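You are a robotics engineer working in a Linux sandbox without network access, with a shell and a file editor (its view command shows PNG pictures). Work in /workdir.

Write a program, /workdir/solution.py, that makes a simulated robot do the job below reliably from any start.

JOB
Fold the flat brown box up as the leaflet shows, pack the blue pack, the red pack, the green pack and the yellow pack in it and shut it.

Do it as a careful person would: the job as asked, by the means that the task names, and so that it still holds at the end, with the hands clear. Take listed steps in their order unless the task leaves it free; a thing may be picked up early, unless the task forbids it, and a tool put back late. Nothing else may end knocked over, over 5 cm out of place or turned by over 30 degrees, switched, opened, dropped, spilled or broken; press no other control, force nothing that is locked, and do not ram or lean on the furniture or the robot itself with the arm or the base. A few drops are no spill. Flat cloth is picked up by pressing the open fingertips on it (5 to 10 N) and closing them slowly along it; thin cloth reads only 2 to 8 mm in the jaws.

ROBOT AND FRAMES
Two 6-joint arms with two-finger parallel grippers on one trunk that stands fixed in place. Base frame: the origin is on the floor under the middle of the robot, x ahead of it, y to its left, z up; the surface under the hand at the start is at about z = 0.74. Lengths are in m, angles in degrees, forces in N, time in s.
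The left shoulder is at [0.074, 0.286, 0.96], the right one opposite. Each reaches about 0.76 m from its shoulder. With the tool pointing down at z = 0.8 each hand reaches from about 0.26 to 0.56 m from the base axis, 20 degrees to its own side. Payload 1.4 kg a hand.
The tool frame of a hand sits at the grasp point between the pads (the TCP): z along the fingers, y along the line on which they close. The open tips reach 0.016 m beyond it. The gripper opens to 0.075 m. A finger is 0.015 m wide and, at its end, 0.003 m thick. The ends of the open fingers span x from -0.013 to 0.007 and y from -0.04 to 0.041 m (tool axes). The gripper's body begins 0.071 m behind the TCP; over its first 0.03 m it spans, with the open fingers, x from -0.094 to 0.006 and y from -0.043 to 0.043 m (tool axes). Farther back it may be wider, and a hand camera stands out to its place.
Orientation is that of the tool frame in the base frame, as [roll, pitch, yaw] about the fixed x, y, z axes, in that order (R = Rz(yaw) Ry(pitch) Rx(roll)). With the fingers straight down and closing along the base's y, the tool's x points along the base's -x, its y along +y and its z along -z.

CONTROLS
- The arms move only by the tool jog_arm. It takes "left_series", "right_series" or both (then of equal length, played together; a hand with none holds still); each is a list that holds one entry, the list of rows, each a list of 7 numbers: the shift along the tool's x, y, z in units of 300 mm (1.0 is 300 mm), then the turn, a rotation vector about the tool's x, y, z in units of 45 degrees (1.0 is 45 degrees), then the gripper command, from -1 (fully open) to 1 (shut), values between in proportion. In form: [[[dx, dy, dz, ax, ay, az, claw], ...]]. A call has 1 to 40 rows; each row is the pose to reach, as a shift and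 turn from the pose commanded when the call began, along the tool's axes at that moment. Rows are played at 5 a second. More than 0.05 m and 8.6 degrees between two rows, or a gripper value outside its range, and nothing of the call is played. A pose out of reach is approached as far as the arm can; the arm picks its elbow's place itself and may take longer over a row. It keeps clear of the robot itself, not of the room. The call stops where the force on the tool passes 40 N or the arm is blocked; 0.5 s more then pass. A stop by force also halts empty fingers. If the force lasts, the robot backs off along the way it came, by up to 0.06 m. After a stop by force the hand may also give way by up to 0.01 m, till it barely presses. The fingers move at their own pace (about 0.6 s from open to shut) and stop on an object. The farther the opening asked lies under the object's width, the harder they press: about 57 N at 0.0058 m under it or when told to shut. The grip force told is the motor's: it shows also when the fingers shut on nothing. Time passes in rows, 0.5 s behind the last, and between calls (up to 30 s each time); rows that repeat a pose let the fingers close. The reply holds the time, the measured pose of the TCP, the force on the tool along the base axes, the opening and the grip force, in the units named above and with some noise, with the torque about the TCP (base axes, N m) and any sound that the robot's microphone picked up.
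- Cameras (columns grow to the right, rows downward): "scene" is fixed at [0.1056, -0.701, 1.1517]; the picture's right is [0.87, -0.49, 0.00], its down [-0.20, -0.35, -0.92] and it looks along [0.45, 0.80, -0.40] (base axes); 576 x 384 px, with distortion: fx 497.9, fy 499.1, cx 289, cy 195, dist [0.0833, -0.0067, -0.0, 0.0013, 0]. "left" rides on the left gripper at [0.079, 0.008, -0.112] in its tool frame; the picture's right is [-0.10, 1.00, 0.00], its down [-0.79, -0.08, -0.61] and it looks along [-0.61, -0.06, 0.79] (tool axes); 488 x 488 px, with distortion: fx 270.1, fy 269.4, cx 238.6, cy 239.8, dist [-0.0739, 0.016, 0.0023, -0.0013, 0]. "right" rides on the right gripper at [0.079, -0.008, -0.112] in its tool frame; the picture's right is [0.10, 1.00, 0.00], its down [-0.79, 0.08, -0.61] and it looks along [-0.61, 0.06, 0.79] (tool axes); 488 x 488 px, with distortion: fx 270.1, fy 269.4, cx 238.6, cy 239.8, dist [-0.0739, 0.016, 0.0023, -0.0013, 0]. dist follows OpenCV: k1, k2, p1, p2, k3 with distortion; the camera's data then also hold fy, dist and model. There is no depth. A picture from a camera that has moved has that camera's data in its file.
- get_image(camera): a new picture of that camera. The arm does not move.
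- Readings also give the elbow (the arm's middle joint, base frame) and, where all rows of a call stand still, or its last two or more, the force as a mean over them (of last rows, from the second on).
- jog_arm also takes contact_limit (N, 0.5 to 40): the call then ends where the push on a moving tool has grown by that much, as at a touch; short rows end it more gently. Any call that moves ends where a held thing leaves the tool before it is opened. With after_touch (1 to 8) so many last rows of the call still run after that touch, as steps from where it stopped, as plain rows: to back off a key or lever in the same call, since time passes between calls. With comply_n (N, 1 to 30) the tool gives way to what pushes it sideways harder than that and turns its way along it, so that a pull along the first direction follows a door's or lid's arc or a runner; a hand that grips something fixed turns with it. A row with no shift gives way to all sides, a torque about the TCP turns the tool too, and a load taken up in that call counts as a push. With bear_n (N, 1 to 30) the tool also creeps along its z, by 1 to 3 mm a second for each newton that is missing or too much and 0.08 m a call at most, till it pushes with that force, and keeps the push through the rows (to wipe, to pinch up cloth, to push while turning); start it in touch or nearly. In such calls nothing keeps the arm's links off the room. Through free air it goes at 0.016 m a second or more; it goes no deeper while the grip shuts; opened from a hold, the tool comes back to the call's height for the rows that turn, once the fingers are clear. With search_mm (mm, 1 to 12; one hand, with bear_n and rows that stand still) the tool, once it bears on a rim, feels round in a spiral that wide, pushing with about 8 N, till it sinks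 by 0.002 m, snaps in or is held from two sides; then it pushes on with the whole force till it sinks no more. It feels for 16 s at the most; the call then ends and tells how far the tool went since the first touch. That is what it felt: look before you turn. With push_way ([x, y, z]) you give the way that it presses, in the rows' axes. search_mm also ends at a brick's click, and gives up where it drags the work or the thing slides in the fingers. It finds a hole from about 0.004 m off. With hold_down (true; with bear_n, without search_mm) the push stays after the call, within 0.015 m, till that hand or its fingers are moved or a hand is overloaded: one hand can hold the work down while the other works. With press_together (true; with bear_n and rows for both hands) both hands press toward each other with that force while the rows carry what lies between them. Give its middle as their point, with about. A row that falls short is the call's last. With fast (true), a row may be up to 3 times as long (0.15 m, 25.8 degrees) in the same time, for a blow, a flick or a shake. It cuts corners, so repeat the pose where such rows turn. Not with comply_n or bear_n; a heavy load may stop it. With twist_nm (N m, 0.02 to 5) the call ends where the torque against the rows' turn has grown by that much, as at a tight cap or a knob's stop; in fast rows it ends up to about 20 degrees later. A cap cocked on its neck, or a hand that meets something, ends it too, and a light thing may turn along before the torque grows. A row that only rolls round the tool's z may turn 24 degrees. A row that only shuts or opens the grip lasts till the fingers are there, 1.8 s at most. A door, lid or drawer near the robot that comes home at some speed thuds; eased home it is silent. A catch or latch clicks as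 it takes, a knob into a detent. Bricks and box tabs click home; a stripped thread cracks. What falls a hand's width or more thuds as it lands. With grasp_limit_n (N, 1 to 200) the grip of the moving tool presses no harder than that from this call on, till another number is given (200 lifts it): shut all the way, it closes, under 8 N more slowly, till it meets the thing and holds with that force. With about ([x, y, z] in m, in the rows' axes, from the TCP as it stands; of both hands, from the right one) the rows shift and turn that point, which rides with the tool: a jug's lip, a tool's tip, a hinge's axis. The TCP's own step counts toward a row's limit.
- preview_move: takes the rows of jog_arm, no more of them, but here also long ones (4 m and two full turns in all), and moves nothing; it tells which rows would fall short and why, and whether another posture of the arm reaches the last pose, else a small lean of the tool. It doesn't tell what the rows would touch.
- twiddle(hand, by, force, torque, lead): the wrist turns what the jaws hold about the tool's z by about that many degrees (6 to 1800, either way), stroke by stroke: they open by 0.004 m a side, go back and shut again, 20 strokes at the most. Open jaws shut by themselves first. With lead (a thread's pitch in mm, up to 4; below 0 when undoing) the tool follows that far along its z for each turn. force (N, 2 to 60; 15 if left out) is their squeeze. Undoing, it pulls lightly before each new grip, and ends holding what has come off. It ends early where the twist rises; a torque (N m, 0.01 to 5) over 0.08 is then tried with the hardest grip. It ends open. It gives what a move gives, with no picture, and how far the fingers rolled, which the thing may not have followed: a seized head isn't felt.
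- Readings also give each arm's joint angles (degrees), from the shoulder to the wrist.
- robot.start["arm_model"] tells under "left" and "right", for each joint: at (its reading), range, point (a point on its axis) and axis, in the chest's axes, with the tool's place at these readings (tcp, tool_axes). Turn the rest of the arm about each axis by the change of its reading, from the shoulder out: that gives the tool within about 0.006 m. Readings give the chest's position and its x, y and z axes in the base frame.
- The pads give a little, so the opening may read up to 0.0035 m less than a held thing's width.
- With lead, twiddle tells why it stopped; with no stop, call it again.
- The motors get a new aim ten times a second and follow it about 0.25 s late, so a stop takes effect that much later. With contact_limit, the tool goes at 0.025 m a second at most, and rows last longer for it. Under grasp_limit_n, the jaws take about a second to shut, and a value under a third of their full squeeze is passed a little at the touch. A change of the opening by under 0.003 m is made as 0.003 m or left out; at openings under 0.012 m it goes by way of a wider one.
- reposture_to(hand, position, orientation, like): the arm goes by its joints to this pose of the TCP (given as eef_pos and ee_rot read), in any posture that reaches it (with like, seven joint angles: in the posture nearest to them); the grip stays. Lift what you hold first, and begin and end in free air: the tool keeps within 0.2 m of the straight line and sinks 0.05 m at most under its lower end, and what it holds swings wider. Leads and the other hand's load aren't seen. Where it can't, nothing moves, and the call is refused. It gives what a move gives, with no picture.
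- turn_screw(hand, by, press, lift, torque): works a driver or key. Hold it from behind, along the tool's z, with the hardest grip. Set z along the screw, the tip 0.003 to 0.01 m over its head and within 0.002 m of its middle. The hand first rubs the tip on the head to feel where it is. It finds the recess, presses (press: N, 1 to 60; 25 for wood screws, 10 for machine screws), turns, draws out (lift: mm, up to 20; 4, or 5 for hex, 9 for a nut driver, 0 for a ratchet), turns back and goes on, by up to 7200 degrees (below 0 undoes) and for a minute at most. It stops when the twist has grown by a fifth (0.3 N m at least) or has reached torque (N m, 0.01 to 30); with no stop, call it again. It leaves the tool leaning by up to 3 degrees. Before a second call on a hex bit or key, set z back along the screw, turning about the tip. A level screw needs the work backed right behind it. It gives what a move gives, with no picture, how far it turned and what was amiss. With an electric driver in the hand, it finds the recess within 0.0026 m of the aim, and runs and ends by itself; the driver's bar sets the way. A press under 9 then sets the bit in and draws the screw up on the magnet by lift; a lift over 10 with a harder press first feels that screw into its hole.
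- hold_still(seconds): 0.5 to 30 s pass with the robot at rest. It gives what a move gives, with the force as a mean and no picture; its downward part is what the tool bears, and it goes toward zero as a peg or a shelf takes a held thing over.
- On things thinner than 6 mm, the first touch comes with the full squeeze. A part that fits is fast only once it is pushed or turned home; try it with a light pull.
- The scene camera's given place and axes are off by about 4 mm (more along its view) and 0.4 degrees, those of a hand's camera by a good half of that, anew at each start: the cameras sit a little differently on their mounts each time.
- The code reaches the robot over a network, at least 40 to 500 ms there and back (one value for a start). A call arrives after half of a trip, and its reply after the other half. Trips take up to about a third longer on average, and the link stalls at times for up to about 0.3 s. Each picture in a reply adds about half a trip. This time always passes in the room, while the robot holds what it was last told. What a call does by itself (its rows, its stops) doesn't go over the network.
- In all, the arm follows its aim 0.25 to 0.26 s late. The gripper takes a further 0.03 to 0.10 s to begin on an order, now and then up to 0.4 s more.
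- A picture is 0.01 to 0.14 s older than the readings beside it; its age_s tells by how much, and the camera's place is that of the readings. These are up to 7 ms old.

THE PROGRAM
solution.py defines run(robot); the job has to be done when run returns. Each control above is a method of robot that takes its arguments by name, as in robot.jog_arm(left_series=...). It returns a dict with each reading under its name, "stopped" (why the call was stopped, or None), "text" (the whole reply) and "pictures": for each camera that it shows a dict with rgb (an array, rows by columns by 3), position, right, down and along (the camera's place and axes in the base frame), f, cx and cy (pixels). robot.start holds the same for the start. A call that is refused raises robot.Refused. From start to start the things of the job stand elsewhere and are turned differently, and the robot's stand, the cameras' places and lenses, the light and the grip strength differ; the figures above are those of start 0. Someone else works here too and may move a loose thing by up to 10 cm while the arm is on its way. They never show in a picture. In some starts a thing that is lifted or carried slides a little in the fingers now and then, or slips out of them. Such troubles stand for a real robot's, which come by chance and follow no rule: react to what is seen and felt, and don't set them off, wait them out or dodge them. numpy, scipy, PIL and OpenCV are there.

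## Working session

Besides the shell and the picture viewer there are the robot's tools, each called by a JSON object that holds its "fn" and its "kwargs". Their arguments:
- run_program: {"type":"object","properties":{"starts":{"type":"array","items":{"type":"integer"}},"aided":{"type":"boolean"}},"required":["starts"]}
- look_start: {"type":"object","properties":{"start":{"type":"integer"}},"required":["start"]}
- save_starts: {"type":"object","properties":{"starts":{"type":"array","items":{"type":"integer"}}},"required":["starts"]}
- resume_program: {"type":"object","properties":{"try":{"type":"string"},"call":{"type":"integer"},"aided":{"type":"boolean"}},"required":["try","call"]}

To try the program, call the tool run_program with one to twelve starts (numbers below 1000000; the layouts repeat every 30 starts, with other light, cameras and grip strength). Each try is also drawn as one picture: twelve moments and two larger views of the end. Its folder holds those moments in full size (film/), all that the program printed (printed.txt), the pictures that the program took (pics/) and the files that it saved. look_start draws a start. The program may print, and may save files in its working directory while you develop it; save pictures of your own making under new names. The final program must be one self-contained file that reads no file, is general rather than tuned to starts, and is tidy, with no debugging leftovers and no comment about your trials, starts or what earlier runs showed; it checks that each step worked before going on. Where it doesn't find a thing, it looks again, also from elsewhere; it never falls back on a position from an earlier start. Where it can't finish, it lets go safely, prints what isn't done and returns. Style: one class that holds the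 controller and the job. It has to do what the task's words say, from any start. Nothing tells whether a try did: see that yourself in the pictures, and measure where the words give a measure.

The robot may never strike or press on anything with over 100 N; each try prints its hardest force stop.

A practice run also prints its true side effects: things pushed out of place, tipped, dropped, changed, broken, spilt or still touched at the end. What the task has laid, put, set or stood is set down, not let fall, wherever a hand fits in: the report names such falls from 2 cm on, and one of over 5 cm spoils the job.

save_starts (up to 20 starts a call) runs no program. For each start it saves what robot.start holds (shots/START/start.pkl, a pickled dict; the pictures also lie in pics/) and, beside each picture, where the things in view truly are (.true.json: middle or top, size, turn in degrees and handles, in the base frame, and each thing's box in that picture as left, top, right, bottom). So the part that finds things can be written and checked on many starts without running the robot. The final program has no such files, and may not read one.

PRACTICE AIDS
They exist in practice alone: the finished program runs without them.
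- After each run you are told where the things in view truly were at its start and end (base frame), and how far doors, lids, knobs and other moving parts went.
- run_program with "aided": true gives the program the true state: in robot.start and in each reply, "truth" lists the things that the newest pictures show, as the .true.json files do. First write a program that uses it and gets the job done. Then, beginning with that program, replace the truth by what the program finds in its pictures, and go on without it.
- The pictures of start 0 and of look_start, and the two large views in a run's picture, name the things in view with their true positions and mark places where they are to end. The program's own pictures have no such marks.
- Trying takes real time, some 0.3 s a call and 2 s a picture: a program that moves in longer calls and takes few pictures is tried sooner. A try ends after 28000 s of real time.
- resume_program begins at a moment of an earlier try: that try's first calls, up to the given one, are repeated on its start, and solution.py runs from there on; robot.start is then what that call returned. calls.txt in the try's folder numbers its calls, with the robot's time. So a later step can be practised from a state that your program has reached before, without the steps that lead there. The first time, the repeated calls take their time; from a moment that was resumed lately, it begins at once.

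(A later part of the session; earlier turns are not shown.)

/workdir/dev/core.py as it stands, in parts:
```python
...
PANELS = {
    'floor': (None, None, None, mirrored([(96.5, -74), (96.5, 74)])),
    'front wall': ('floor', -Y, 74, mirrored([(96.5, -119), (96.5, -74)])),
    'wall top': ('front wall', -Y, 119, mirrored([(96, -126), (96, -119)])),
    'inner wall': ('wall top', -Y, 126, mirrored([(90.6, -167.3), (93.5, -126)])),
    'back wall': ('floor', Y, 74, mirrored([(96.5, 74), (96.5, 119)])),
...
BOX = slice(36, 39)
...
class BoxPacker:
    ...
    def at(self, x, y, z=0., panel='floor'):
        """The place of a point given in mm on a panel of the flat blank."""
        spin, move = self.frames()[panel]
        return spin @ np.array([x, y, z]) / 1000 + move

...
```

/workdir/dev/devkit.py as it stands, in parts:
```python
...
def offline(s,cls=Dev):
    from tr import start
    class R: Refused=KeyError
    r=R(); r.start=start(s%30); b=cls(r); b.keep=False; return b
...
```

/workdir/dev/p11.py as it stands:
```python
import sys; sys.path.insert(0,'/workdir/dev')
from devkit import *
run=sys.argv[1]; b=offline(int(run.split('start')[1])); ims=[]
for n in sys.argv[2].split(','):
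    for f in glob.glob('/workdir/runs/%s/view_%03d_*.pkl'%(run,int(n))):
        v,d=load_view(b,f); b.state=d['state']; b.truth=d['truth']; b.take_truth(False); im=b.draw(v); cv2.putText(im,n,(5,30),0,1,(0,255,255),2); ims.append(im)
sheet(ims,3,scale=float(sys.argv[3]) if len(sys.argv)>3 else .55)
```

```bash
cd /workdir; cat s t cn; ./t 084_start1 '===== fold the sides' 150 170
```

```text
#!/bin/bash
# short summary of the last N runs
cd /workdir; for d in $(ls -d runs/${1:-$(ls runs | tail -1 | cut -c1-3)}*); do echo "## $d"; grep -E "${2:-DONE|TROUBLE|Stopped|call }" $d/out.txt | grep -vE "^ +call [0-9]+ None \['stops so far[^,]*(,[^']*)?'\]$" | sed -e "s/'stops so far[^']*'//" -e 's/  */ /g' | cut -c1-${3:-150} | head -${4:-60}; tail -4 $d/printed.txt | cut -c1-200; done
#!/bin/bash
# t RUN_startS from-regex [lines] [width] [drop]
sed -e "s/, 'stops so far[^']*'//;s/'stops so far[^']*'//" -e 's/  */ /g' -e 's/\[ /[/g' -e 's/ (the readings are from after the stop)//;s/; the commanded pose is now the measured one//' -e 's/ rot \[[^]]*\]//' /workdir/runs/$1/out.txt | grep -vE "^ call [0-9]+ (None \[\]$|stopped)" | sed -n "/$2/,\$p" | grep -vE "${5:-^NOTHING}" | head -${3:-40} | cut -c1-${4:-150}
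#!/usr/bin/env python3
# cn RUN_startS mark -> call number incl. previews
import sys,re
L=[l for l in open('/workdir/runs/%s/calls.txt'%sys.argv[1]) if re.match(r'\s*\d+',l)]
n=0
for l in L:
    if 'preview' not in l: n+=1
    if n==int(sys.argv[2]): print(l[:100]); break
===== fold the sides up
top 24 l tip [99.4 -21.5 18.3] err [3.8 3.5 -1.8] F [-6. 1. 31.] w 54.3 N 10.7
 25 true 0.412 0.144 153 RS 55
 28 true 0.412 0.144 153 RS 26
 est [0.97 0.92] [0.414 0.148] 153 RS 24
top 33 l tip [83.4 4.6 7.9] err [-8.4 4.6 -12.2] F [-4. -1. 28.] w 7.2 N 14.3
 34 true 0.410 0.145 153 RS 135
 37 true 0.410 0.145 153 RS 74
 est [0.9 0.95] [0.412 0.149] 153 RS 74
closed 40 l tip [59.3 47.2 8.6] err [3.4 -2.8 -0.7] F [-4. 3. 28.] w 28.1 N 4.9
flat 41 l tip [57.6 46.9 8.9] err [1. -3.1 1.3] F [-3. 1. 28.] w 28.1 N 6.6
flat 42 l tip [57.5 46.8 9.9] err [0.5 -3.2 4.1] F [-3. 1. 29.] w 28.1 N 4.4
 45 true 0.410 0.145 153 RFE -27 RS 89 RBE -27
 est [0.63 0.9 ] [0.41 0.149] 153 RS 90 RFE -5 RBE -9
gripped 50 l tip [102.6 -1.4 16. ] err [0. 0. 0.] F [0. 0. 5.] w 2.3 N 31.0
slid 51 l tip [160.4 -136.7 18.9] err [0. 0. 0.] F [-2. -1. 0.] w 2.3 N 30.7
 54 true 0.417 0.294 153 RFE -27 RS 88 RBE -27
 est [0.53 0.95] [0.413 0.299] 152 RS 79 RBE -16
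gripped 59 l tip [101.5 2.6 17.6] err [0. 0. 0.] F [-0. -0. 3.] w 2.3 N 30.5
slid 60 l tip [49.1 -85.6 20.2] err [0. 0. 0.] F [-2. -1. 0.] w 2.3 N 31.1
 63 true 0.417 0.297 93 RFE -27 RS 89 RBE -27
 est [0.94 0.95] [0.416 0.301] 93 RS 89 RFE -27 RBE -24
gripped 67 l tip [95.5 5.7 17.6] err [0. 0. 0.] F [1. 0. 3.] w 2.3 N 30.4
slid 68 l tip [47.7 -81.8 19.6] err [0. 0. 0.] F [-1. -1. 1.] w 2.3 N 30.8
 71 true 0.417 0.288 34 RFE -27 RS 89 RBE -27
 est [0.94 0.95] [0.418 0.292] 34 RS 88 RFE -27 RBE -26
gripped 76 l tip [95.5 1.4 18.2] err [0. 0. 0.] F [-1. 1. 2.] w 2.3 N 31.1
slid 77 l tip [77.8 -41.4 17.4] err [0. 0. 0.] F [1. -2. 1.] w 2.3 N 30.6
 80 true 0.408 0.293 1 RFE -27 RS 89 RBE -27
 est [0.91 1. ] [0.409 0.297] 1 RS 88 RFE -27 RBE -27
 TROUBLE 92 a move was cut short: stopped in row 25 (left hand): the arm was blocked
 95 true 0.410 0.294 1 RFE -27 RS 88 RBE -27 LS 23
 est [0.97 0.97] [0.409 0.296] 1 LS 21 RS 89 RFE -28 RBE -27
top 100 l tip [-81.1 3. 5.2] err [11.6 3. -14. ] F [-4. 1. 27.] w 7.6 N 13.5
 101 true 0.410 0.294 1 RS 88 RBE -27 LS 135
 104 true 0.410 0.294 1 RFE -27 RS 88 RBE -27 LS 72
 est [0.76 0.92] [0.41 0.297] 1 LS 72 RS 89 RFE -28 RBE -27
 TROUBLE 106 a move was cut short: stopped in row 14 (left hand): the force on the tool passed its limit at 42 N
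 109 true 0.410 0.294 1 RFE -27 RS 88 RBE -27 LS 72
 est [1. 0.93] [0.41 0.296] 1 LS 72 RS 89 RFE -28 RBE -27
closed 111 l tip [-60.3 3.1 6.8] err [-4.3 3.1 -1.7] F [-5. 2. 29.] w 28.5 N 6.5
flat 112 l tip [-58.4 3.2 7.7] err [-1.8 3.2 1. ] F [-3. 1. 27.] w 28.1 N 6.2
flat 113 l tip [-58.3 3.2 9.2] err [-1.3 3.2 4.4] F [-4. 1. 29.] w 28.1 N 4.4
 116 true 0.409 0.294 1 RFE -27 RS 88 LBE -24 RBE -27 LS 88 LFE -24
 est [0.87 0.97] [0.409 0.296] 1 LS 89 LFE -22 LBE -22 RS 89 RFE -28 RBE -27
MARK 116 DONE fold the sides up t 211.1
===== fold the ears in
swept 119 l tip [-52.5 101.6 1.9] err [-2. 2.5 -3.5] F [1. -1. 18.] w 25.5 N 0.0
 123 true 0.409 0.294 1 RFE -27 RS 88 LBE 39 RBE -27 LS 87 LFE -24
 est [0.98 0.99] [0.41 0.297] 1 LS 85 LFE -23 LBE 37 RS 89 RFE -27 RBE -27
swept 127 l tip [-55.7 51.3 2.7] err [0.7 -0.2 -4. ] F [2. -2. 17.] w 58.1 N 0.1
 131 true 0.407 0.296 1 RFE -27 RS 88 LBE 89 RBE -27 LS 78 LFE -23
 est [0.95 0.99] [0.408 0.299] 1 LS 76 LFE -22 LBE 87 RS 89 RFE -28 RBE -27
swept 134 l tip [45.7 102.2 1.7] err [-4.8 3.1 -3.6] F [-3. -1. 23.] w 27.4 N 0.0
 138 true 0.409 0.296 1 RFE -27 RS 86 LBE 88 RBE -28 LS 78 LFE -23
 est [0.97 0.97] [0.411 0.3 ] 1 LS 76 LFE -21 LBE 87 RS 86 RFE -27 RBE 67
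swept 141 l tip [46.9 52.1 2.2] err [-9.5 0.6 -4.5] F [-3. -0. 23.] w 58.5 N 0.1
 145 true 0.411 0.297 1 RFE -27 RS 84 LBE 88 RBE -28 LS 78 LFE -23
 est [0.94 0.89] [0.413 0.302] 1 LS 77 LFE -21 LBE 86 RS 85 RFE -27 RBE 81
swept 148 l tip [48. 51. 2.1] err [-10.9 -0.5 -4.6] F [-3. -0. 23.] w 58.5 N 0.0
 152 true 0.413 0.298 1 RFE -27 RS 82 LBE 88 RBE -28 LS 78 LFE -23
 est [0.95 0.91] [0.415 0.303] 1 LS 76 LFE -21 LBE 86 RS 84 RFE -27 RBE 81
swept 155 l tip [48.6 51.1 2. ] err [-11.7 -0.4 -4.7] F [-3. -0. 23.] w 58.5 N 0.3
 159 true 0.415 0.299 1 RFE -27 RS 82 LBE 88 RBE -28 LS 78 LFE -23
 est [0.95 0.91] [0.417 0.305] 1 LS 76 LFE -21 LBE 85 RS 82 RFE -27 RBE 75
swept 162 l tip [50.7 51.4 2.2] err [-10.4 -0.1 -4.5] F [-3. 0. 23.] w 58.5 N 0.1
 166 true 0.418 0.300 1 RFE -27 RS 81 LBE 88 RBE -28 LS 78 LFE -23
 est [0.93 0.89] [0.419 0.305] 1 LS 76 LFE -21 LBE 85 RS 80 RFE -27 RBE 75
swept 169 l tip [47.9 50.4 2. ] err [-11.8 -1. -4.6] F [-4. -0. 23.] w 58.5 N 0.5
 173 true 0.420 0.301 1 RFE -27 RS 81 LBE 88 RBE -28 LS 78 LFE -23
 est [0.94 0.88] [0.421 0.307] 1 LS 77 LFE -21 LBE 85 RS 80 RFE -27 RBE 81
gripped 178 l tip [-104.6 0.5 15.7] err [0. 0. 0.] F [1. -0. 2.] w 2.3 N 31.4
slid 179 l tip [-101.3 -0.3 18.4] err [0. 0. 0.] F [-0. -0. -1.] w 2.3 N 31.1
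 182 true 0.417 0.300 1 RFE -27 RS 81 LBE 88 RBE -28 LS 88 LFE -22
 est [0.94 0.92] [0.417 0.303] 1 LS 89 LFE -22 LBE 84 RS 81 RFE -28 RBE 81
swept 185 l tip [-55.3 -100.7 3.3] err [-4.9 -1.7 -2. ] F [-0. 1. 22.] w 25.8 N 0.2
 189 true 0.420 0.297 -1 RFE -27 RS 84 LBE 88 RBE -28 LS 86 LFE 38
 est [0.83 0.88] [0.421 0.3 ] -1 LS 85 LFE 39 LBE 84 RS 84 RFE -27 RBE 81
swept 192 l tip [-50.9 -53.3 3.9] err [0. 0.3 -2.3] F [1. 2. 21.] w 47.1 N 0.0
 196 true 0.419 0.296 -1 RFE -27 RS 84 LBE 88 RBE -28 LS 79 LFE 80
 est [0.86 0.86] [0.419 0.299] -1 LS 79 LFE 79 LBE 84 RS 83 RFE -28 RBE 81
swept 199 l tip [42.3 -98.9 4.8] err [-8.1 0.2 -0.5] F [-3. 1. 24.] w 25.1 N 0.1
 203 true 0.420 0.296 -1 RFE -27 RS 84 LBE 88 RBE -28 LS 79 LFE 80
 est [0.86 0.89] [0.421 0.3 ] -1 LS 80 LFE 80 LBE 83 RS 82 RFE 99 RBE 79
MARK 203 DONE fold the ears in t 484.4
===== clear the table
 218 yellow miss 0.57 [0.579 0.0032] 65 0.018 ('true', [0.577, 0.003, 0.749], 65.0, 0, 'err', array([2. , 0.2]))
down 219 r tip [163.4 -289.1 7.3] err [0. 0. 0.] F [-0. 0. 1.] w 55.9 N 0.1
gripped 221 r tip [161.9 -290.9 3.6] err [0. 0. 0.] F [-2. -1. 1.] w 31.2 N 13.2
carried 222 r tip [23.6 -641.2 46.8] err [0. 0. 0.] F [1. -0. -2.] w 31.2 N 13.4
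set 223 r tip [21.6 -636.3 3.3] err [0. 0. 0.] F [-1. 0. 2.] w 31.2 N 13.0
 225 yellow miss 0.46 [0.4288 -0.3383] 34 0.018 ('true', [0.43, -0.339, 0.749], 34.0, 0, 'err', array([-1.2, 0.7]))
MARK 226 DONE clear the table t 535.2
===== lock the front wall
gripped 231 l tip [-105.6 1.8 16.1] err [0. 0. 0.] F [1. 1. 3.] w 2.3 N 31.2
slid 232 l tip [-100.7 0.6 20.9] err [0. 0. 0.] F [0. -1. -1.] w 2.3 N 31.7
 235 true 0.417 0.294 -2 RFE -27 RS 84 LBE 88 RBE -28 LS 89 LFE 80
 est [0.81 0.9 ] [0.417 0.296] -2 LS 90 LFE 77 LBE 83 RS 84 RFE 100 RBE 79
top 239 l tip [-28.3 -122.7 16.5] err [-6.3 -1.2 -2.8] F [-3. -2. 32.] w 58.1 N 9.5
 240 true 0.417 0.292 -2 RFE -27 IW 48 RS 84 WT 14 LBE 88 RBE -28 LS 89 LFE 80
 243 true 0.417 0.292 -2 RFE -27 IW 21 RS 84 WT 6 LBE 88 RBE -28 LS 89 LFE 80
 est [0.73 0.91] [0.418 0.294] -2 WT 7 IW 27 LS 89 LFE 77 LBE 83 RS 84 RFE 100 RBE 79
gripped 248 l tip [-106. 0.2 16.1] err [0. 0. 0.] F [-0. -0. 3.] w 2.3 N 29.7
slid 249 l tip [-85.8 -106.8 17.1] err [0. 0. 0.] F [-1. 2. 0.] w 2.3 N 30.2
 252 true 0.426 0.188 0 RFE -27 IW 21 RS 84 WT 6 LBE 88 RBE -28 LS 89 LFE 80
 est [0.86 0.9 ] [0.425 0.19 ] 0 WT 7 IW 28 LS 90 LFE 76 LBE 82 RS 84 RFE 100 RBE 79
MARK 263 before roll t 598.6
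pinned 265 l tip [-21.7 23.8 5.2] err [-9.7 -1.2 -1.8] F [-4. 3. 29.] w 40.3 N 0.0
down 267 r tip [-51.1 -183.9 4.2] err [0. 0. 0.] F [-1. -0. 1.] w 1.9 N 0.1
lifted 268 r tip [-47.3 -86.1 63. ] err [3.7 -3.7 -1. ] F [0. -4. 2.] w 49.8 N 0.1
 269 true 0.426 0.188 0 RFE -46 IW 35 RS 83 WT 14 LBE 88 RBE -28 FW 84 LS 83 LFE 89
roll 6 270 r tip [-48.5 -80.2 54. ] err [2.5 -4.7 -3. ] F [-0. -3. 6.] w 50.2 N 0.8
roll 5 271 r tip [-48.2 -75. 48.5] err [2.8 -3.1 -0.7] F [-1. -3. 6.] w 47.1 N 0.4
roll 5 272 r tip [-48.3 -72.6 41.3] err [2.7 -3. -0.2] F [-1. -3. 6.] w 44.1 N 0.7
roll 5 273 r tip [-48.1 -69.7 37.9] err [2.9 -2.3 3.5] F [-1. -2. 7.] w 35.7 N 1.1
roll 6 274 r tip [-48.3 -65.8 34.2] err [2.7 0. 5.4] F [-1. -1. 8.] w 27.7 N 4.6
roll 7 275 r tip [-48.7 -67.8 30.7] err [2.3 0.1 1.9] F [1. 2. 7.] w 27.0 N 1.3
roll 8 277 r tip [-53.6 -70.9 10.1] err [-2.6 -2. -13.2] F [0. 1. 3.] w 20.5 N 1.2
squeezed 278 r tip [-54.6 -72.6 10. ] err [-3.6 -1.1 -9. ] F [-0. -1. 3.] w 8.7 N 39.5
 279 true 0.426 0.186 -1 RFE -65 IW 110 RS 85 WT 70 LBE 88 RBE -28 FW 90 LS 88 LFE 90
MARK 279 squeezed t 630.5
chosen 8 55 281 l tip [68.7 60. 107.7] err [-3.6 -0.1 -0.7] F [-2. -0. -0.] w 40.7 N 0.2
 283 true 0.426 0.187 0 RFE -63 IW 110 RS 83 WT 71 LBE 88 RBE -28 FW 90 LS 88 LFE 90
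 est [0.99] [0.43 0.188] -1 FW 90 WT 57 IW 162 LS 86 LFE 90 LBE 82 RS 86 RFE 90 RBE 79
press 284 l tip [51.1 -71.4 49.8] err [-3.9 1.6 -1.2] F [-1. 0. 19.] w 17.9 N 0.4
 call 285 None ['heard: click, click']
eased 286 r tip [-59.3 -71.6 6. ] err [-6.9 -3.2 -13. ] F [1. -0. 9.] w 9.1 N 19.7
press 19 287 l tip [51.1 -70.6 48. ] err [-3.9 2.4 -3. ] F [-1. -0. 23.] w 17.9 N 0.5
 294 true 0.423 0.184 0 RFE -61 IW 94 RS 85 WT 85 LBE 88 RBE -28 FW 89 LS 89 LFE 90
 est [0.92 0.9 ] [0.425 0.188] 0 FW 90 WT 90 IW 183 LS 89 LFE 83 LBE 82 RS 86 RFE 88 RBE 79
MARK 294 DONE lock the front wall t 667.1
===== fold the wings and the flap
top 299 l tip [-64.9 199.4 0.7] err [18.3 -0.6 -18.5] F [-5. -1. 26.] w 0.8 N 0.0
 300 true 0.421 0.184 0 LLW 24 RS 85 LBE 88 RBE -28 LS 89 LFE 90
 303 true 0.421 0.184 0 LLW 24 RFE -61 IW 94 RS 85 WT 85 LBE 88 RBE -28 FW 89 LS 89 LFE 90
 est [0.65 0.86] [0.42 0.188] 0 FW 90 WT 90 IW 180 LS 90 LFE 90 LBE 81 LLW 23 RS 85 RFE 90 RBE 79
top 308 l tip [-66.3 204. 2.8] err [13.9 4. -16.4] F [-4. -0. 26.] w 11.0 N 13.9
 309 true 0.421 0.184 0 LLW 157 RS 85 LBE 88 RBE -28 LS 89 LFE 90
 312 true 0.421 0.184 0 LLW 85 RFE -61 IW 94 RS 85 WT 85 LBE 88 RBE -28 FW 89 LS 89 LFE 90
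 est [0.83 0.88] [0.419 0.188] 0 FW 90 WT 90 IW 180 LS 82 LFE 90 LBE 81 LLW 100 RS 85 RFE 90 RBE 79
closed 314 l tip [-57. 202.6 3.7] err [-1.2 2.6 -3.1] F [-8. 0. 28.] w 18.2 N 0.0
flat 315 l tip [-57.6 201.7 2.3] err [-1.3 1.7 -3.3] F [-5. -0. 25.] w 17.9 N 0.2
flat 316 l tip [-58.6 201.6 1.1] err [-2.1 1.6 -3.2] F [-5. 0. 24.] w 17.9 N 0.1
flat 317 l tip [-58.7 201.7 2.7] err [-2.1 1.7 -0.6] F [-4. 0. 25.] w 19.8 N 3.2
 320 true 0.421 0.184 1 LLW 101 RFE -61 IW 94 RS 84 WT 85 LBE 88 RBE -28 FW 89 LS 89 LFE 90
 est [0.9 0.87] [0.42 0.189] 0 FW 90 WT 90 IW 180 LS 82 LFE 90 LBE 80 LLW 102 RS 85 RFE 90 RBE 79
top 326 l tip [53.8 193.1 -6.7] err [-29.3 -6.9 -25.9] F [1. -0. 22.] w 0.0 N 26.5
 327 true 0.422 0.184 0 LLW 101 RFE -61 RLW 14 IW 94 RS 84 WT 85 LBE 88 RBE -28 FW 89 LS 89
 330 true 0.423 0.184 0 LLW 101 RFE -61 RLW 14 IW 94 RS 84 WT 85 LBE 88 RBE -28 FW 89 LS 89 LFE 90
 est [0.55 0.91] [0.426 0.189] 0 FW 90 WT 90 IW 180 LS 86 LFE 90 LBE 80 LLW 101 RS 84 RFE 90 RBE 79 RLW 14
```

```bash
cd /workdir; ./t 084_start3 '===== fold the wings' 70 170; cat dev/p23.py
```

```text
===== fold the wings and the flap
top 348 l tip [-94.5 200.1 8.5] err [-11.4 0.1 -10.7] F [-7. -1. 26.] w 33.5 N 11.1
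 349 true 0.437 0.194 -1 LLW 45 LFE 90 LBE 87 LS 89 RS 89 RBE 89
 352 true 0.437 0.194 -1 LLW 29 IW 100 LFE 90 WT 79 LBE 87 FW 90 LS 89 RFE 90 RS 89 RBE 89
 est [1. 1.03] [0.436 0.194] -1 FW 90 WT 90 IW 180 LS 88 LFE 90 LBE 84 LLW 30 RS 90 RFE 90 RBE 88
top 355 l tip [-68.8 199.3 0.7] err [9.5 -0.7 -18.6] F [-4. -0. 27.] w 11.0 N 21.8
 356 true 0.436 0.194 -1 LLW 157 LFE 90 LBE 87 LS 89 RS 89 RBE 89
 359 true 0.436 0.194 0 LLW 85 IW 100 LFE 90 WT 79 LBE 87 FW 90 LS 89 RFE 90 RS 89 RBE 89
 est [0.9 1.01] [0.435 0.194] 0 FW 90 WT 90 IW 180 LS 88 LFE 90 LBE 84 LLW 87 RS 90 RFE 90 RBE 88
closed 361 l tip [-57.5 199.1 1.9] err [-1.7 -0.9 -4.9] F [-7. 1. 28.] w 20.0 N 0.1
flat 362 l tip [-57.8 198.2 0.9] err [-1.5 -1.8 -4.7] F [-4. -0. 25.] w 19.8 N 0.1
flat 363 l tip [-58.9 198.5 -0.2] err [-2.4 -1.5 -4.5] F [-5. -0. 24.] w 20.0 N 0.1
flat 364 l tip [-59. 198.5 1. ] err [-2.4 -1.5 -2.3] F [-4. 1. 25.] w 18.7 N 2.2
 367 true 0.436 0.194 0 LLW 101 IW 100 LFE 90 WT 79 LBE 87 FW 90 LS 89 RFE 90 RS 89 RBE 89
 est [0.96 1.02] [0.436 0.194] 0 FW 90 WT 90 IW 180 LS 87 LFE 90 LBE 84 LLW 101 RS 90 RFE 90 RBE 87
top 372 l tip [53. 194.7 -8.1] err [-30.1 -5.3 -27.3] F [3. 1. 21.] w 0.0 N 19.8
 373 true 0.436 0.193 -1 LLW 101 IW 100 LBE 87 LS 89 RS 89 RBE 89 RLW 30
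 376 true 0.436 0.194 -1 LLW 101 IW 100 LFE 90 WT 79 LBE 87 FW 90 LS 89 RFE 90 RS 89 RBE 89 RLW 30
 est [0.79 1. ] [0.437 0.193] -1 FW 90 WT 90 IW 180 LS 88 LFE 90 LBE 84 LLW 101 RS 89 RFE 90 RBE 86 RLW 30
top 380 l tip [55. 197.5 -3. ] err [-23.2 -2.5 -22.3] F [5. 1. 18.] w 10.3 N 22.8
 381 true 0.434 0.193 -1 LLW 101 IW 100 LBE 87 LS 89 RS 89 RBE 89 RLW 159
 384 true 0.433 0.192 0 LLW 101 IW 100 LFE 90 WT 79 LBE 87 FW 90 LS 89 RFE 90 RS 89 RBE 89 RLW 88
 est [0.72 1. ] [0.435 0.192] 0 FW 90 WT 90 IW 180 LS 88 LFE 90 LBE 84 LLW 101 RS 90 RFE 90 RBE 86 RLW 88
closed 386 l tip [34.1 197.7 -4.8] err [-21.6 -2.3 -11.6] F [1. 0. 26.] w 18.2 N 0.1
flat 387 l tip [34.9 197.9 -6.3] err [-21.4 -2.1 -11.9] F [-1. -0. 30.] w 18.5 N 0.0
flat 388 l tip [36. 199. -7.5] err [-20.5 -1. -11.8] F [0. -1. 29.] w 18.7 N 0.1
flat 389 l tip [36.9 198.9 -8.2] err [-19.7 -1.1 -11.6] F [-1. -1. 28.] w 19.0 N 0.1
 392 true 0.441 0.199 -3 LLW 101 IW 100 LFE 90 WT 79 LBE 87 FW 90 LS 89 RFE 90 RS 89 RBE 89 RLW 43
 est [0.77 0.99] [0.442 0.198] -2 FW 90 WT 90 IW 180 LS 88 LFE 90 LBE 85 LLW 101 RS 89 RFE 90 RBE 85 RLW 44
 TROUBLE 394 a move was cut short: stopped in row 25 (left hand): the force on the tool passed its limit at 40 N
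 397 true 0.420 0.187 8 LLW 101 IW 100 LFE 90 WT 79 LBE 87 FW 90 LS 89 RFE 90 RS 89 RBE 89 RLW 89
 est [0.81 1.01] [0.422 0.187] 9 FW 90 WT 90 IW 180 LS 89 LFE 90 LBE 85 LLW 101 RS 90 RFE 90 RBE 84 RLW 89
top 402 l tip [-4.7 235.2 5.7] err [-4.7 -12.7 -13.5] F [-2. 1. 30.] w 26.0 N 0.0
 403 true 0.420 0.189 8 LLW 101 IW 100 LF 17 LBE 87 LS 89 RS 89 RBE 89 RLW 89
 406 true 0.420 0.189 8 LLW 101 IW 100 LF 17 LFE 90 WT 79 LBE 87 FW 90 LS 89 RFE 90 RS 89 RBE 89 RLW 89
 est [0.95 0.94] [0.418 0.191] 8 FW 90 WT 90 IW 180 LF 17 LS 88 LFE 90 LBE 85 LLW 101 RS 90 RFE 90 RBE 84 RLW 90
top 409 l tip [-4.4 234.7 6. ] err [-4.4 -11.5 -13.2] F [-3. 1. 30.] w 27.5 N 0.0
 410 true 0.420 0.193 8 LLW 101 IW 100 LF 124 LBE 87 LS 89 RS 89 RBE 89 RLW 89
 413 true 0.420 0.193 8 LLW 101 IW 100 LF 66 LFE 90 WT 79 LBE 87 FW 90 LS 89 RFE 90 RS 89 RBE 89 RLW 89
 est [1. 0.85] [0.418 0.194] 8 FW 90 WT 90 IW 180 LF 66 LS 88 LFE 90 LBE 85 LLW 101 RS 90 RFE 90 RBE 84 RLW 90
MARK 413 DONE fold the wings and the flap t 910.1
===== raise the back wall
gripped 418 l tip [-112.4 2.3 16.9] err [0. 0. 0.] F [0. -0. 4.] w 2.5 N 29.6
slid 419 l tip [-96.2 11.3 18.7] err [0. 0. 0.] F [-1. 0. -1.] w 2.2 N 29.5
 422 true 0.417 0.189 1 LLW 101 IW 100 LF 66 LFE 90 WT 79 LBE 87 FW 90 LS 92 RFE 90 RS 89 RBE 89 RLW 89
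 est [0.97 0.98] [0.418 0.186] 1 FW 90 WT 90 IW 180 LF 64 LS 92 LFE 90 LBE 85 LLW 101 RS 89 RFE 90 RBE 84 RLW 90
MARK 422 before lift t 924.5
pinned 425 r tip [-34.5 3.4 0.5] err [-4.5 -6.6 -6.5] F [-4. -3. 22.] w 40.5 N 0.2
upright 432 l tip [83. 36.5 82.5] err [-3. -19.3 -11.5] F [-3. 2. 0.] w 0.0 N 44.6
 439 true 0.417 0.189 1 LLW 101 IW 100 LF 66 LFE 90 WT 79 LBE 87 FW 90 LS 92 RFE 90 RS 89 RBE 89 RLW 62
 est [0.96 0.99] [0.418 0.187] 1 FW 90 WT 90 IW 180 LF 66 LS 89 LFE 90 LBE 85 LLW 103 RS 89 RFE 90 RBE 87 RLW 65
MARK 439 before lift t 968.1
pinned 442 r tip [-35.2 3.1 0.6] err [-5.2 -6.9 -6.4] F [-4. -2. 22.] w 40.3 N 0.0
upright 449 l tip [82.1 37.3 81.3] err [-3.9 -18.5 -12.6] F [-2. 2. 0.] w 0.0 N 0.0
 456 true 0.417 0.188 1 LLW 101 IW 100 LF 66 LFE 90 WT 79 LBE 87 FW 90 LS 92 RFE 90 RS 89 RBE 89 RLW 62
 est [0.94 0.99] [0.418 0.186] 1 FW 90 WT 90 IW 180 LF 66 LS 88 LFE 90 LBE 85 LLW 104 RS 89 RFE 90 RBE 88 RLW 63
MARK 456 before lift t 1011.7
pinned 459 r tip [-35.3 1.8 -0.6] err [-5.3 -8.2 -7.6] F [-3. -3. 23.] w 40.5 N 0.1
upright 466 l tip [81.3 38. 81.4] err [-4.7 -17.8 -12.5] F [-3. 1. 0.] w 0.0 N 0.0
 473 true 0.417 0.189 1 LLW 101 IW 100 LF 66 LFE 90 WT 79 LBE 87 FW 90 LS 92 RFE 90 RS 89 RBE 89 RLW 62
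 est [0.95 0.99] [0.419 0.187] 2 FW 90 WT 90 IW 180 LF 66 LS 88 LFE 90 LBE 85 LLW 105 RS 89 RFE 90 RBE 89 RLW 62
Interrupted, as the back wall does not stay up.
MARK 478 before lift t 1061.7
pinned 481 r tip [-38. 5. 1.3] err [-8. -5. -5.7] F [-4. -3. 21.] w 40.5 N 0.1
upright 488 l tip [80.8 37.8 80.5] err [-5.2 -18. -13.4] F [-3. 2. -0.] w 0.0 N 17.1
 495 true 0.417 0.188 1 LLW 101 IW 100 LF 66 LFE 90 WT 79 LBE 87 FW 90 LS 92 RFE 90 RS 89 RBE 89 RLW 62
 est [0.97 0.99] [0.419 0.186] 2 FW 90 WT 90 IW 180 LF 66 LS 88 LFE 90 LBE 84 LLW 105 RS 89 RFE 90 RBE 89 RLW 62
MARK 495 before lift t 1104.9
pinned 498 r tip [-36.2 3.8 0.9] err [-6.2 -6.2 -6.1] F [-5. -6. 22.] w 40.3 N 0.1
upright 505 l tip [81. 37.6 82.6] err [-5. -18.2 -11.3] F [-3. 2. -0.] w 0.0 N 0.1
from devkit import *
import sys
ims=[]
for s in map(int,sys.argv[1].split(',')):
    b=offline(s); v=b.view('scene',b.robot.start['pictures']['scene'])
    xs=np.arange(.95,.15,-.0025); ys=np.arange(.65,-.15,-.0025)
    G=np.stack([*np.meshgrid(xs,ys,indexing='ij'),np.full((len(xs),len(ys)),TABLE)],-1)
    px=project(v,b.eye(v),G).astype('f4')
    im=cv2.remap(v['rgb'][...,::-1].copy(),px[...,0],px[...,1],cv2.INTER_LINEAR)
    for x in (.3,.4,.5,.6,.7): r=int((.95-x)/.0025); cv2.line(im,(0,r),(400,r),(0,0,255) if x==.6 else (255,0,0),1)
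    for y in (0,.2,.4): c=int((.65-y)/.0025); cv2.line(im,(c,0),(c,400),(0,160,0),1)
    cv2.putText(im,str(s),(5,20),0,.7,(0,255,255),2); ims.append(im)
sheet(ims,4)
```

```bash
cd /workdir; ./t 084_start26 'DONE lock the front' 30 190; for d in runs/08[14]_*; do echo $d $(grep -B3 'DONE fold the sides' $d/out.txt | grep true | tail -1); done
```

```text
MARK 338 DONE lock the front wall t 748.7
===== fold the wings and the flap
 call 343 None ['the left forearm leant on something, up to 4 N']
top 344 l tip [-71. 203.3 -2.3] err [12.1 3.3 -21.6] F [-3. -4. 21.] w 4.3 N 19.4
 345 true 0.411 0.174 2 29 LLW 160 LFE 90 LBE 87 LS 89 RBE 88 RS 89
 call 346 None ['the left forearm leant on something, up to 8 N', 'heard: thud']
Interrupted, as the box is not to be seen.
 TROUBLE 371 the box is not to be seen
top 375 l tip [-63.1 200.5 -3.3] err [20.1 0.5 -22.6] F [-4. -2. 24.] w 0.3 N 0.1
 376 true 0.315 0.247 -64 
Interrupted, as the box is not to be seen.
 TROUBLE 402 the box is not to be seen
Not done: fold the wings and the flap, raise the back wall, pack the blue pack, pack the red pack, pack the green pack, pack the yellow pack, shut the lid.
 406 true 0.315 0.247 -64 
runs/081_start1
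runs/081_start12 83 true 0.405 0.301 -1 LFE -11 LBE -11 LS 85 RS 80
runs/081_start17 141 true 0.424 0.286 -1 LFE -12 LS 86 LBE -12 RS 80
runs/081_start23 104 true 0.439 0.293 1 RFE -12 RS 86 LFE -12 RBE -13 LS 86 LBE -12
runs/081_start26 100 true 0.404 0.288 -2 LFE -9 LBE -9 LS 83 RS 80
runs/081_start3 99 true 0.380 0.300 -3 LFE -8 LBE -8 LS 83 RS 80
runs/084_start1 116 true 0.409 0.294 1 RFE -27 RS 88 LBE -24 RBE -27 LS 88 LFE -24
runs/084_start26 112 true 0.380 0.289 -4 LFE -9 LBE -9 LS 84 RS 80
runs/084_start3 133 true 0.350 0.299 -5 LFE -14 LBE -14 LS 86 RS 81
runs/084_start36 102 true 0.359 0.299 -2 LBE -7 LS 84 RS 81 LFE -7
runs/084_start40 87 true 0.393 0.298 -1 LBE -9 LS 85 LFE -9 RS 80
runs/084_start44 96 true 0.380 0.295 -2 LBE -9 LS 84 LFE -9 RS 80
runs/084_start49 105 true 0.396 0.298 -1 LFE -20 LBE -20 LS 88 RS 81
runs/084_start54 103 true 0.388 0.288 -3 LS 78 RS 80
```

```bash
cd /workdir/dev; cat > p30.py <<'E'
from devkit import *
import json
for s in range(30):
    b=offline(s)
    T=json.load(open(glob.glob('/workdir/shots/%d/pics/*scene.true.json'%s)[0]))
    T=T if isinstance(T,list) else T.get('things',T)
    t=[t for t in T if t['name']=='flat brown box'][0]
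    b.state[BOX]=*t['centre'][:2],np.radians(t['yaw'])
    P=np.array([b.at(x,y) for _,_,_,o in PANELS.values() for x,y in o])
    packs=[(q['name'][0],np.round(q['centre'][:2],2).tolist()) for q in T if 'pack' in q['name']]
    print(s,np.round(t['centre'][:2],3),round(t['yaw']),'minx %.3f maxx %.3f'%(P[:,0].min(),P[:,0].max()),'packs minx',min(p[1][0] for p in packs),[ (q['name'],np.round(q['centre'][:2],2).tolist()) for q in T if 'pack' not in q['name'] and 'box' not in q['name']])
E
python3 p30.py; python3 p23.py 26,18,21,27,3,7,11,13,15,16,20,22
```

```text
0 [0.477 0.073] 33 minx 0.240 maxx 0.655 packs minx 0.36 []
1 [0.413 0.143] 153 minx 0.191 maxx 0.586 packs minx 0.3 []
2 [0.476 0.093] -10 minx 0.320 maxx 0.644 packs minx 0.36 []
3 [0.463 0.147] -2 minx 0.319 maxx 0.607 packs minx 0.38 []
4 [0.49  0.014] 0 minx 0.349 maxx 0.631 packs minx 0.38 []
5 [0.481 0.143] 23 minx 0.270 maxx 0.652 packs minx 0.4 []
6 [0.376 0.165] -12 minx 0.217 maxx 0.551 packs minx 0.27 []
7 [0.496 0.138] 12 minx 0.321 maxx 0.655 packs minx 0.35 []
8 [0.431 0.177] -7 minx 0.280 maxx 0.588 packs minx 0.35 []
9 [0.475 0.093] 9 minx 0.311 maxx 0.630 packs minx 0.44 []
10 [0.412 0.234] -18 minx 0.246 maxx 0.607 packs minx 0.38 []
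11 [0.495 0.164] -13 minx 0.335 maxx 0.674 packs minx 0.36 []
12 [0.434 0.06 ] -6 minx 0.284 maxx 0.587 packs minx 0.31 []
13 [0.476 0.086] -19 minx 0.309 maxx 0.675 packs minx 0.37 []
14 [0.405 0.094] -2 minx 0.261 maxx 0.549 packs minx 0.28 []
15 [0.418 0.19 ] 30 minx 0.188 maxx 0.594 packs minx 0.33 []
16 [0.441 0.141] 46 minx 0.177 maxx 0.624 packs minx 0.36 []
17 [0.441 0.08 ] 10 minx 0.273 maxx 0.597 packs minx 0.3 []
18 [0.534 0.173] 43 minx 0.278 maxx 0.716 packs minx 0.42 []
19 [0.394 0.084] 19 minx 0.195 maxx 0.561 packs minx 0.34 []
20 [0.465 0.172] -16 minx 0.301 maxx 0.654 packs minx 0.44 []
21 [0.527 0.224] 21 minx 0.322 maxx 0.696 packs minx 0.3 []
22 [0.453 0.222] -10 minx 0.297 maxx 0.621 packs minx 0.42 []
23 [0.496 0.146] -172 minx 0.343 maxx 0.656 packs minx 0.44 []
24 [ 0.481 -0.014] 3 minx 0.336 maxx 0.626 packs minx 0.33 []
25 [0.472 0.164] -21 minx 0.303 maxx 0.677 packs minx 0.36 []
26 [0.54 0.18] 30 minx 0.310 maxx 0.716 packs minx 0.41 []
27 [0.514 0.248] -11 minx 0.357 maxx 0.685 packs minx 0.43 []
28 [0.43  0.207] 3 minx 0.285 maxx 0.575 packs minx 0.3 []
29 [0.453 0.057] -30 minx 0.277 maxx 0.683 packs minx 0.49 []
```

View /workdir/v/a.png

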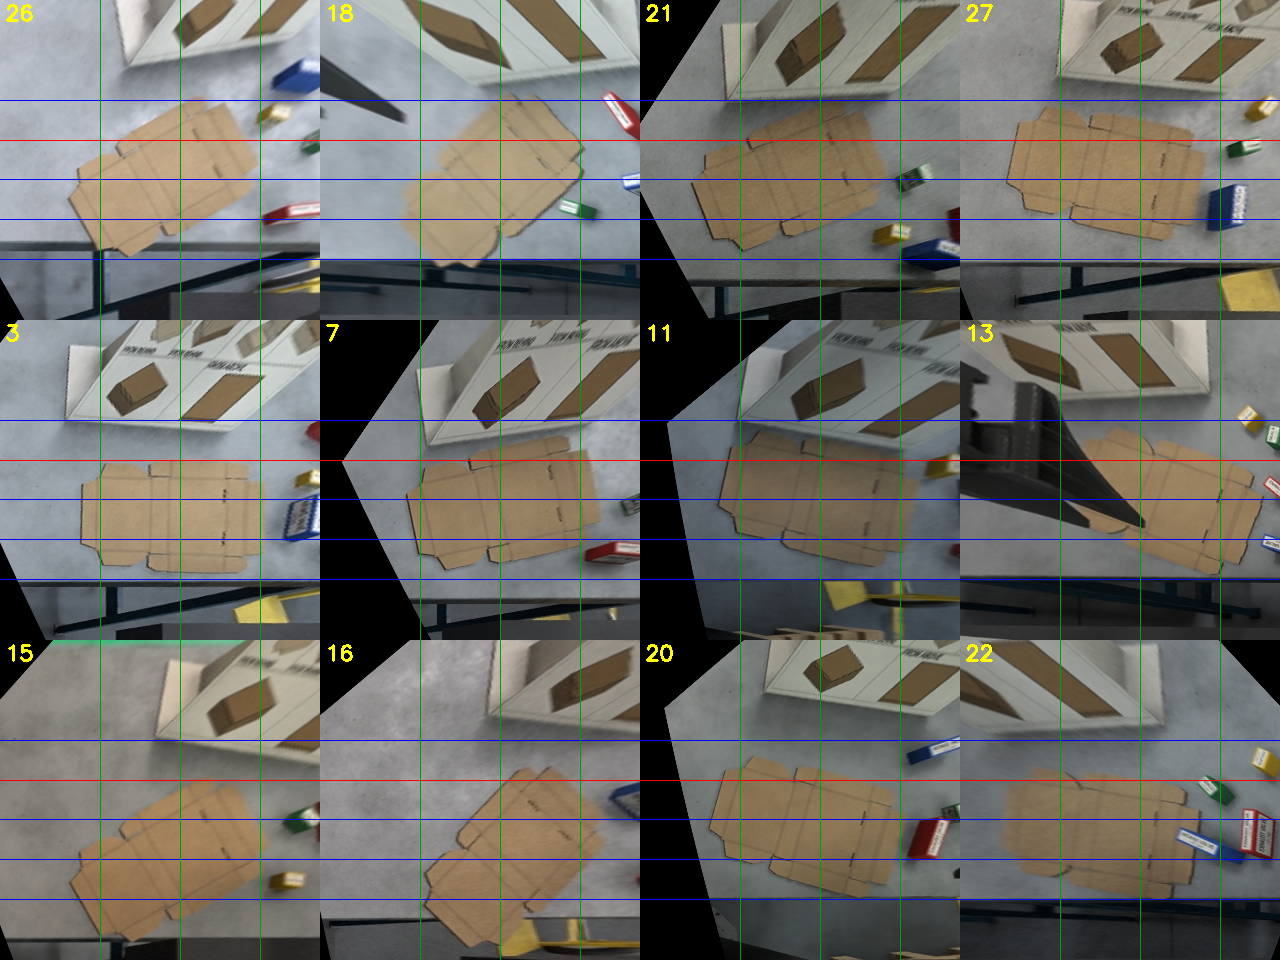

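```bash
cd /workdir; ./t 084_start3 '===== fold the sides' 62 130 'est'; ./t 084_start26 '===== fold the sides' 40 130 'est'
```

```text
===== fold the sides up
top 24 l tip [-77.7 4. -2. ] err [17.9 4. -22.1] F [-2. -1. 24.] w 0.0 N 0.0
 25 true 0.462 0.148 -2 
 28 true 0.462 0.148 -2 
top 32 l tip [-110.6 5.7 11.7] err [-15. 5.7 -8.4] F [-7. -1. 26.] w 40.5 N 16.4
 33 true 0.463 0.148 -2 LS 42
 36 true 0.463 0.148 -2 LS 19
top 39 l tip [-103.8 5.2 10.9] err [-10.1 5.2 -9.2] F [-6. -1. 26.] w 38.7 N 9.3
 40 true 0.470 0.148 -2 LS 62
 43 true 0.470 0.148 -2 LS 35
top 48 l tip [-85. 4.1 3.7] err [3.1 4.1 -17.2] F [-3. -0. 26.] w 8.5 N 14.0
 49 true 0.467 0.148 -2 LFE -7 LBE -8 LS 139
 52 true 0.468 0.148 -2 LS 78
closed 54 l tip [-63.3 3.6 4.3] err [-7.3 3.6 -5. ] F [-4. -1. 27.] w 26.7 N 5.5
flat 55 l tip [-63.1 4.6 4.3] err [-6.5 4.6 -3.3] F [-3. 0. 25.] w 27.0 N 6.5
flat 56 l tip [-62.8 3.9 6.4] err [-5.9 3.9 0.7] F [-3. 1. 27.] w 26.5 N 4.4
 59 true 0.468 0.148 -2 LFE -14 LBE -14 LS 88
gripped 64 l tip [-100. 4.5 17.5] err [0. 0. 0.] F [-1. -0. 3.] w 2.2 N 29.9
slid 65 l tip [-144.1 147.6 18.6] err [0. 0. 0.] F [1. -0. 1.] w 2.2 N 30.6
 68 true 0.424 0.295 0 LFE -14 LBE -14 LS 88
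top 83 l tip [69.1 -2.6 -4.9] err [-26.5 -2.6 -24.1] F [4. 1. 20.] w 0.0 N 3.7
 84 true 0.426 0.295 0 LFE -14 LBE -14 LS 88 RS 7
 87 true 0.426 0.295 0 LFE -14 LBE -14 LS 88 RS 7
top 92 l tip [84.3 -2.9 5.6] err [-11. -2.9 -13.6] F [4. -0. 22.] w 35.0 N 12.9
 93 true 0.405 0.297 -2 LS 87 RS 48
 96 true 0.405 0.297 -2 LFE -14 LBE -14 LS 87 RS 23
top 100 l tip [67.5 -5.5 -4.4] err [-24.8 -5.5 -23.6] F [5. 0. 19.] w 0.0 N 0.7
 101 true 0.396 0.297 -2 LFE -14 LS 87 RS 13
 104 true 0.395 0.296 -2 LFE -14 LBE -14 LS 87 RS 13
top 108 l tip [81.4 -6.3 4.1] err [-13.2 -6.3 -15.1] F [7. 1. 19.] w 40.5 N 14.0
 109 true 0.372 0.299 -5 LS 87 RS 52
 112 true 0.373 0.299 -5 LFE -14 LBE -14 LS 87 RS 26
 TROUBLE 114 a move was cut short: stopped in row 9 (left hand): the force on the tool passed its limit at 40 N
 117 true 0.373 0.299 -4 LFE -14 LBE -14 LS 86 RS 21
top 122 l tip [75.7 -4.1 3.5] err [-17.2 -4.1 -15.7] F [4. 0. 18.] w 2.5 N 19.9
 123 true 0.368 0.298 -4 LS 86 RS 126
 126 true 0.363 0.298 -4 LFE -14 LBE -14 LS 86 RS 69
closed 128 l tip [55.7 -3.8 4.5] err [-0.2 -3.8 -4. ] F [4. 0. 17.] w 27.0 N 5.7
flat 129 l tip [59.2 -3.4 -1.3] err [2.6 -3.4 -8. ] F [1. -0. 22.] w 26.7 N 4.9
flat 130 l tip [65.6 -3.2 -1.6] err [8.6 -3.2 -6.5] F [1. -0. 23.] w 26.7 N 3.9
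 133 true 0.350 0.299 -5 LFE -14 LBE -14 LS 86 RS 81
MARK 133 DONE fold the sides up t 263.6
===== fold the ears in
gripped 138 l tip [-107.4 2.2 16.7] err [0. 0. 0.] F [0. -0. 1.] w 2.2 N 29.6
slid 139 l tip [-18.1 0.6 17.3] err [0. 0. 0.] F [-1. 1. 0.] w 2.2 N 30.4
 142 true 0.430 0.298 -1 LFE -14 LBE -14 LS 88 RS 81
swept 145 l tip [-53.9 99.1 -0. ] err [-3.4 0.1 -5.3] F [1. 0. 20.] w 25.7 N 0.1
 149 true 0.429 0.299 0 LFE -14 LBE 43 LS 87 RS 81
swept 153 l tip [-54.6 52.4 0.7] err [1.8 0.9 -6. ] F [2. -1. 18.] w 59.0 N 0.0
 157 true 0.428 0.300 0 LFE -14 LBE 88 LS 78 RS 81
swept 160 l tip [42.3 101.1 -1.1] err [-8.1 2.1 -6.4] F [-4. -0. 22.] w 26.0 N 0.1
 164 true 0.429 0.301 -1 LFE -14 LBE 88 LS 78 RS 76 RBE 42
swept 168 l tip [47.7 51.2 -0.5] err [-9.8 -0.3 -7.2] F [-3. 0. 22.] w 59.0 N 0.0
 172 true 0.430 0.301 -1 LFE -14 LBE 88 LS 78 RS 66 RBE 86
swept 175 l tip [49.5 50.4 -0.4] err [-9.7 -1.1 -7.1] F [-3. 0. 22.] w 58.5 N 0.1
 179 true 0.432 0.302 -1 LFE -14 LBE 88 LS 78 RS 65 RBE 90
gripped 184 l tip [-101.9 4.8 16.9] err [0. 0. 0.] F [-0. -1. 5.] w 2.2 N 29.0
slid 185 l tip [-100.8 3.1 17.5] err [0. 0. 0.] F [0. 0. -1.] w 2.2 N 29.6
 188 true 0.427 0.302 -1 LFE -14 LBE 88 LS 88 RS 65 RBE 90
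swept 191 l tip [-54.8 -98.8 0.6] err [-4.3 0.2 -4.7] F [0. 0. 20.] w 26.2 N 0.0
 195 true 0.426 0.302 -1 LFE 42 LBE 88 LS 87 RS 65 RBE 90
 TROUBLE 198 a move was cut short: stopped in row 27 (left hand): the force on the tool passed its limit at 42 N
===== fold the sides up
top 25 l tip [-75.2 5. -0. ] err [20.4 5. -21. ] F [-1. -1. 25.] w 0.0 N 8.6
 26 true 0.537 0.179 29 LS 12
 29 true 0.537 0.179 29 LS 12
top 33 l tip [-106.4 4.2 13. ] err [-11.5 4.2 -8. ] F [-6. -3. 27.] w 40.5 N 14.7
 34 true 0.539 0.181 29 LS 56
 37 true 0.540 0.181 29 LS 31
top 41 l tip [-83.5 5.2 4.4] err [6.2 5.2 -16.5] F [-4. -1. 26.] w 8.5 N 11.8
 42 true 0.538 0.180 29 LFE -6 LBE -6 LS 139
 45 true 0.538 0.180 29 LS 77
closed 47 l tip [-63.1 4.2 6.5] err [-7.1 4.2 -3.7] F [-6. -2. 28.] w 28.1 N 5.4
flat 48 l tip [-63.7 5.4 5.6] err [-7.1 5.4 -2.8] F [-3. -1. 25.] w 28.1 N 5.3
flat 49 l tip [-68.7 5.3 3.7] err [-11.7 5.3 -2.9] F [-3. -1. 25.] w 28.1 N 5.0
 52 true 0.539 0.180 29 LFE -9 LBE -9 LS 84
gripped 57 l tip [-98.6 0.6 18.2] err [0. 0. 0.] F [-0. 0. 2.] w 2.3 N 31.2
slid 58 l tip [-127.4 200.2 18.7] err [0. 0. 0.] F [1. -1. -2.] w 2.3 N 31.6
 61 true 0.425 0.289 0 LFE -9 LBE -9 LS 84
top 75 l tip [69.8 1.7 -4.9] err [-25.9 1.7 -24.1] F [4. 1. 19.] w 0.0 N 0.0
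 76 true 0.427 0.289 0 LFE -9 LBE -9 LS 84
 79 true 0.426 0.288 0 LFE -9 LBE -9 LS 84
top 84 l tip [68.3 1.6 -5.3] err [-27.3 1.6 -24.5] F [3. 1. 20.] w 0.0 N 29.7
 85 true 0.427 0.288 0 LFE -9 LBE -9 LS 84 RS 8
 88 true 0.427 0.288 0 LFE -9 LBE -9 LS 84 RS 8
top 92 l tip [89.4 -1.4 7.7] err [-5.7 -1.4 -11.5] F [7. 2. 19.] w 40.9 N 12.1
 93 true 0.408 0.290 -2 LBE -9 LS 84 RS 46
 96 true 0.408 0.289 -2 LFE -9 LBE -9 LS 84 RS 27
top 101 l tip [72.4 -0.7 1.6] err [-18.7 -0.7 -17.6] F [4. 1. 19.] w 2.6 N 19.2
 102 true 0.398 0.288 -2 LS 84 RS 125
 105 true 0.394 0.288 -3 LFE -9 LBE -9 LS 84 RS 69
closed 107 l tip [55.6 0.9 2.8] err [-0.4 0.9 -5.7] F [5. 2. 17.] w 27.8 N 4.3
flat 108 l tip [57.4 0.5 -1.9] err [0.8 0.5 -8.6] F [0. 0. 23.] w 27.8 N 4.9
flat 109 l tip [64.1 -0.1 -1.6] err [7.1 -0.1 -6.5] F [0. -0. 24.] w 27.9 N 4.9
 112 true 0.380 0.289 -4 LFE -9 LBE -9 LS 84 RS 80
MARK 112 DONE fold the sides up t 220.2
===== fold the ears in
gripped 117 l tip [-104. 1.9 17.3] err [0. 0. 0.] F [-0. -0. 1.] w 2.3 N 31.1
slid 118 l tip [-49. -0.5 19.4] err [0. 0. 0.] F [-1. -0. 0.] w 2.3 N 31.3
 121 true 0.428 0.290 -1 LFE -9 LBE -9 LS 84 RS 80
swept 124 l tip [-53.1 100.7 -0.3] err [-2.6 1.7 -5.6] F [1. -1. 19.] w 26.9 N 0.0
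 128 true 0.427 0.291 -1 LFE -9 LBE 40 LS 81 RS 80
```

```bash
cd /workdir; ./cn 084_start3 426; grep -nE '^ *(42[5-9]|43[0-6]) ' runs/084_start3/calls.txt | cut -c1-250; ls runs/084_start3 | grep -vE 'view_|mark_'; ls runs/084_start3/film; cd dev; python3 p11.py 084_start3 421,438
```

```text
427 937.2 s jog_arm

425:425 932.1 s jog_arm
426:426 935.9 s jog_arm
427:427 937.2 s jog_arm
428:428 938.7 s jog_arm
429:429 941.2 s jog_arm
430:430 942.4 s jog_arm
431:431 943.5 s jog_arm
432:432 952.2 s jog_arm
433:433 953.5 s jog_arm
434:434 957.0 s jog_arm
435:435 958.9 s jog_arm
436:436 962.2 s jog_arm
calls.txt
film
film.png
out.txt
pics
printed.txt
solution.py
00_0s.png
01_87s.png
02_161s.png
03_301s.png
04_440s.png
05_574s.png
06_753s.png
07_844s.png
08_911s.png
09_1055s.png
10_1148s.png
11_1202s.png
```

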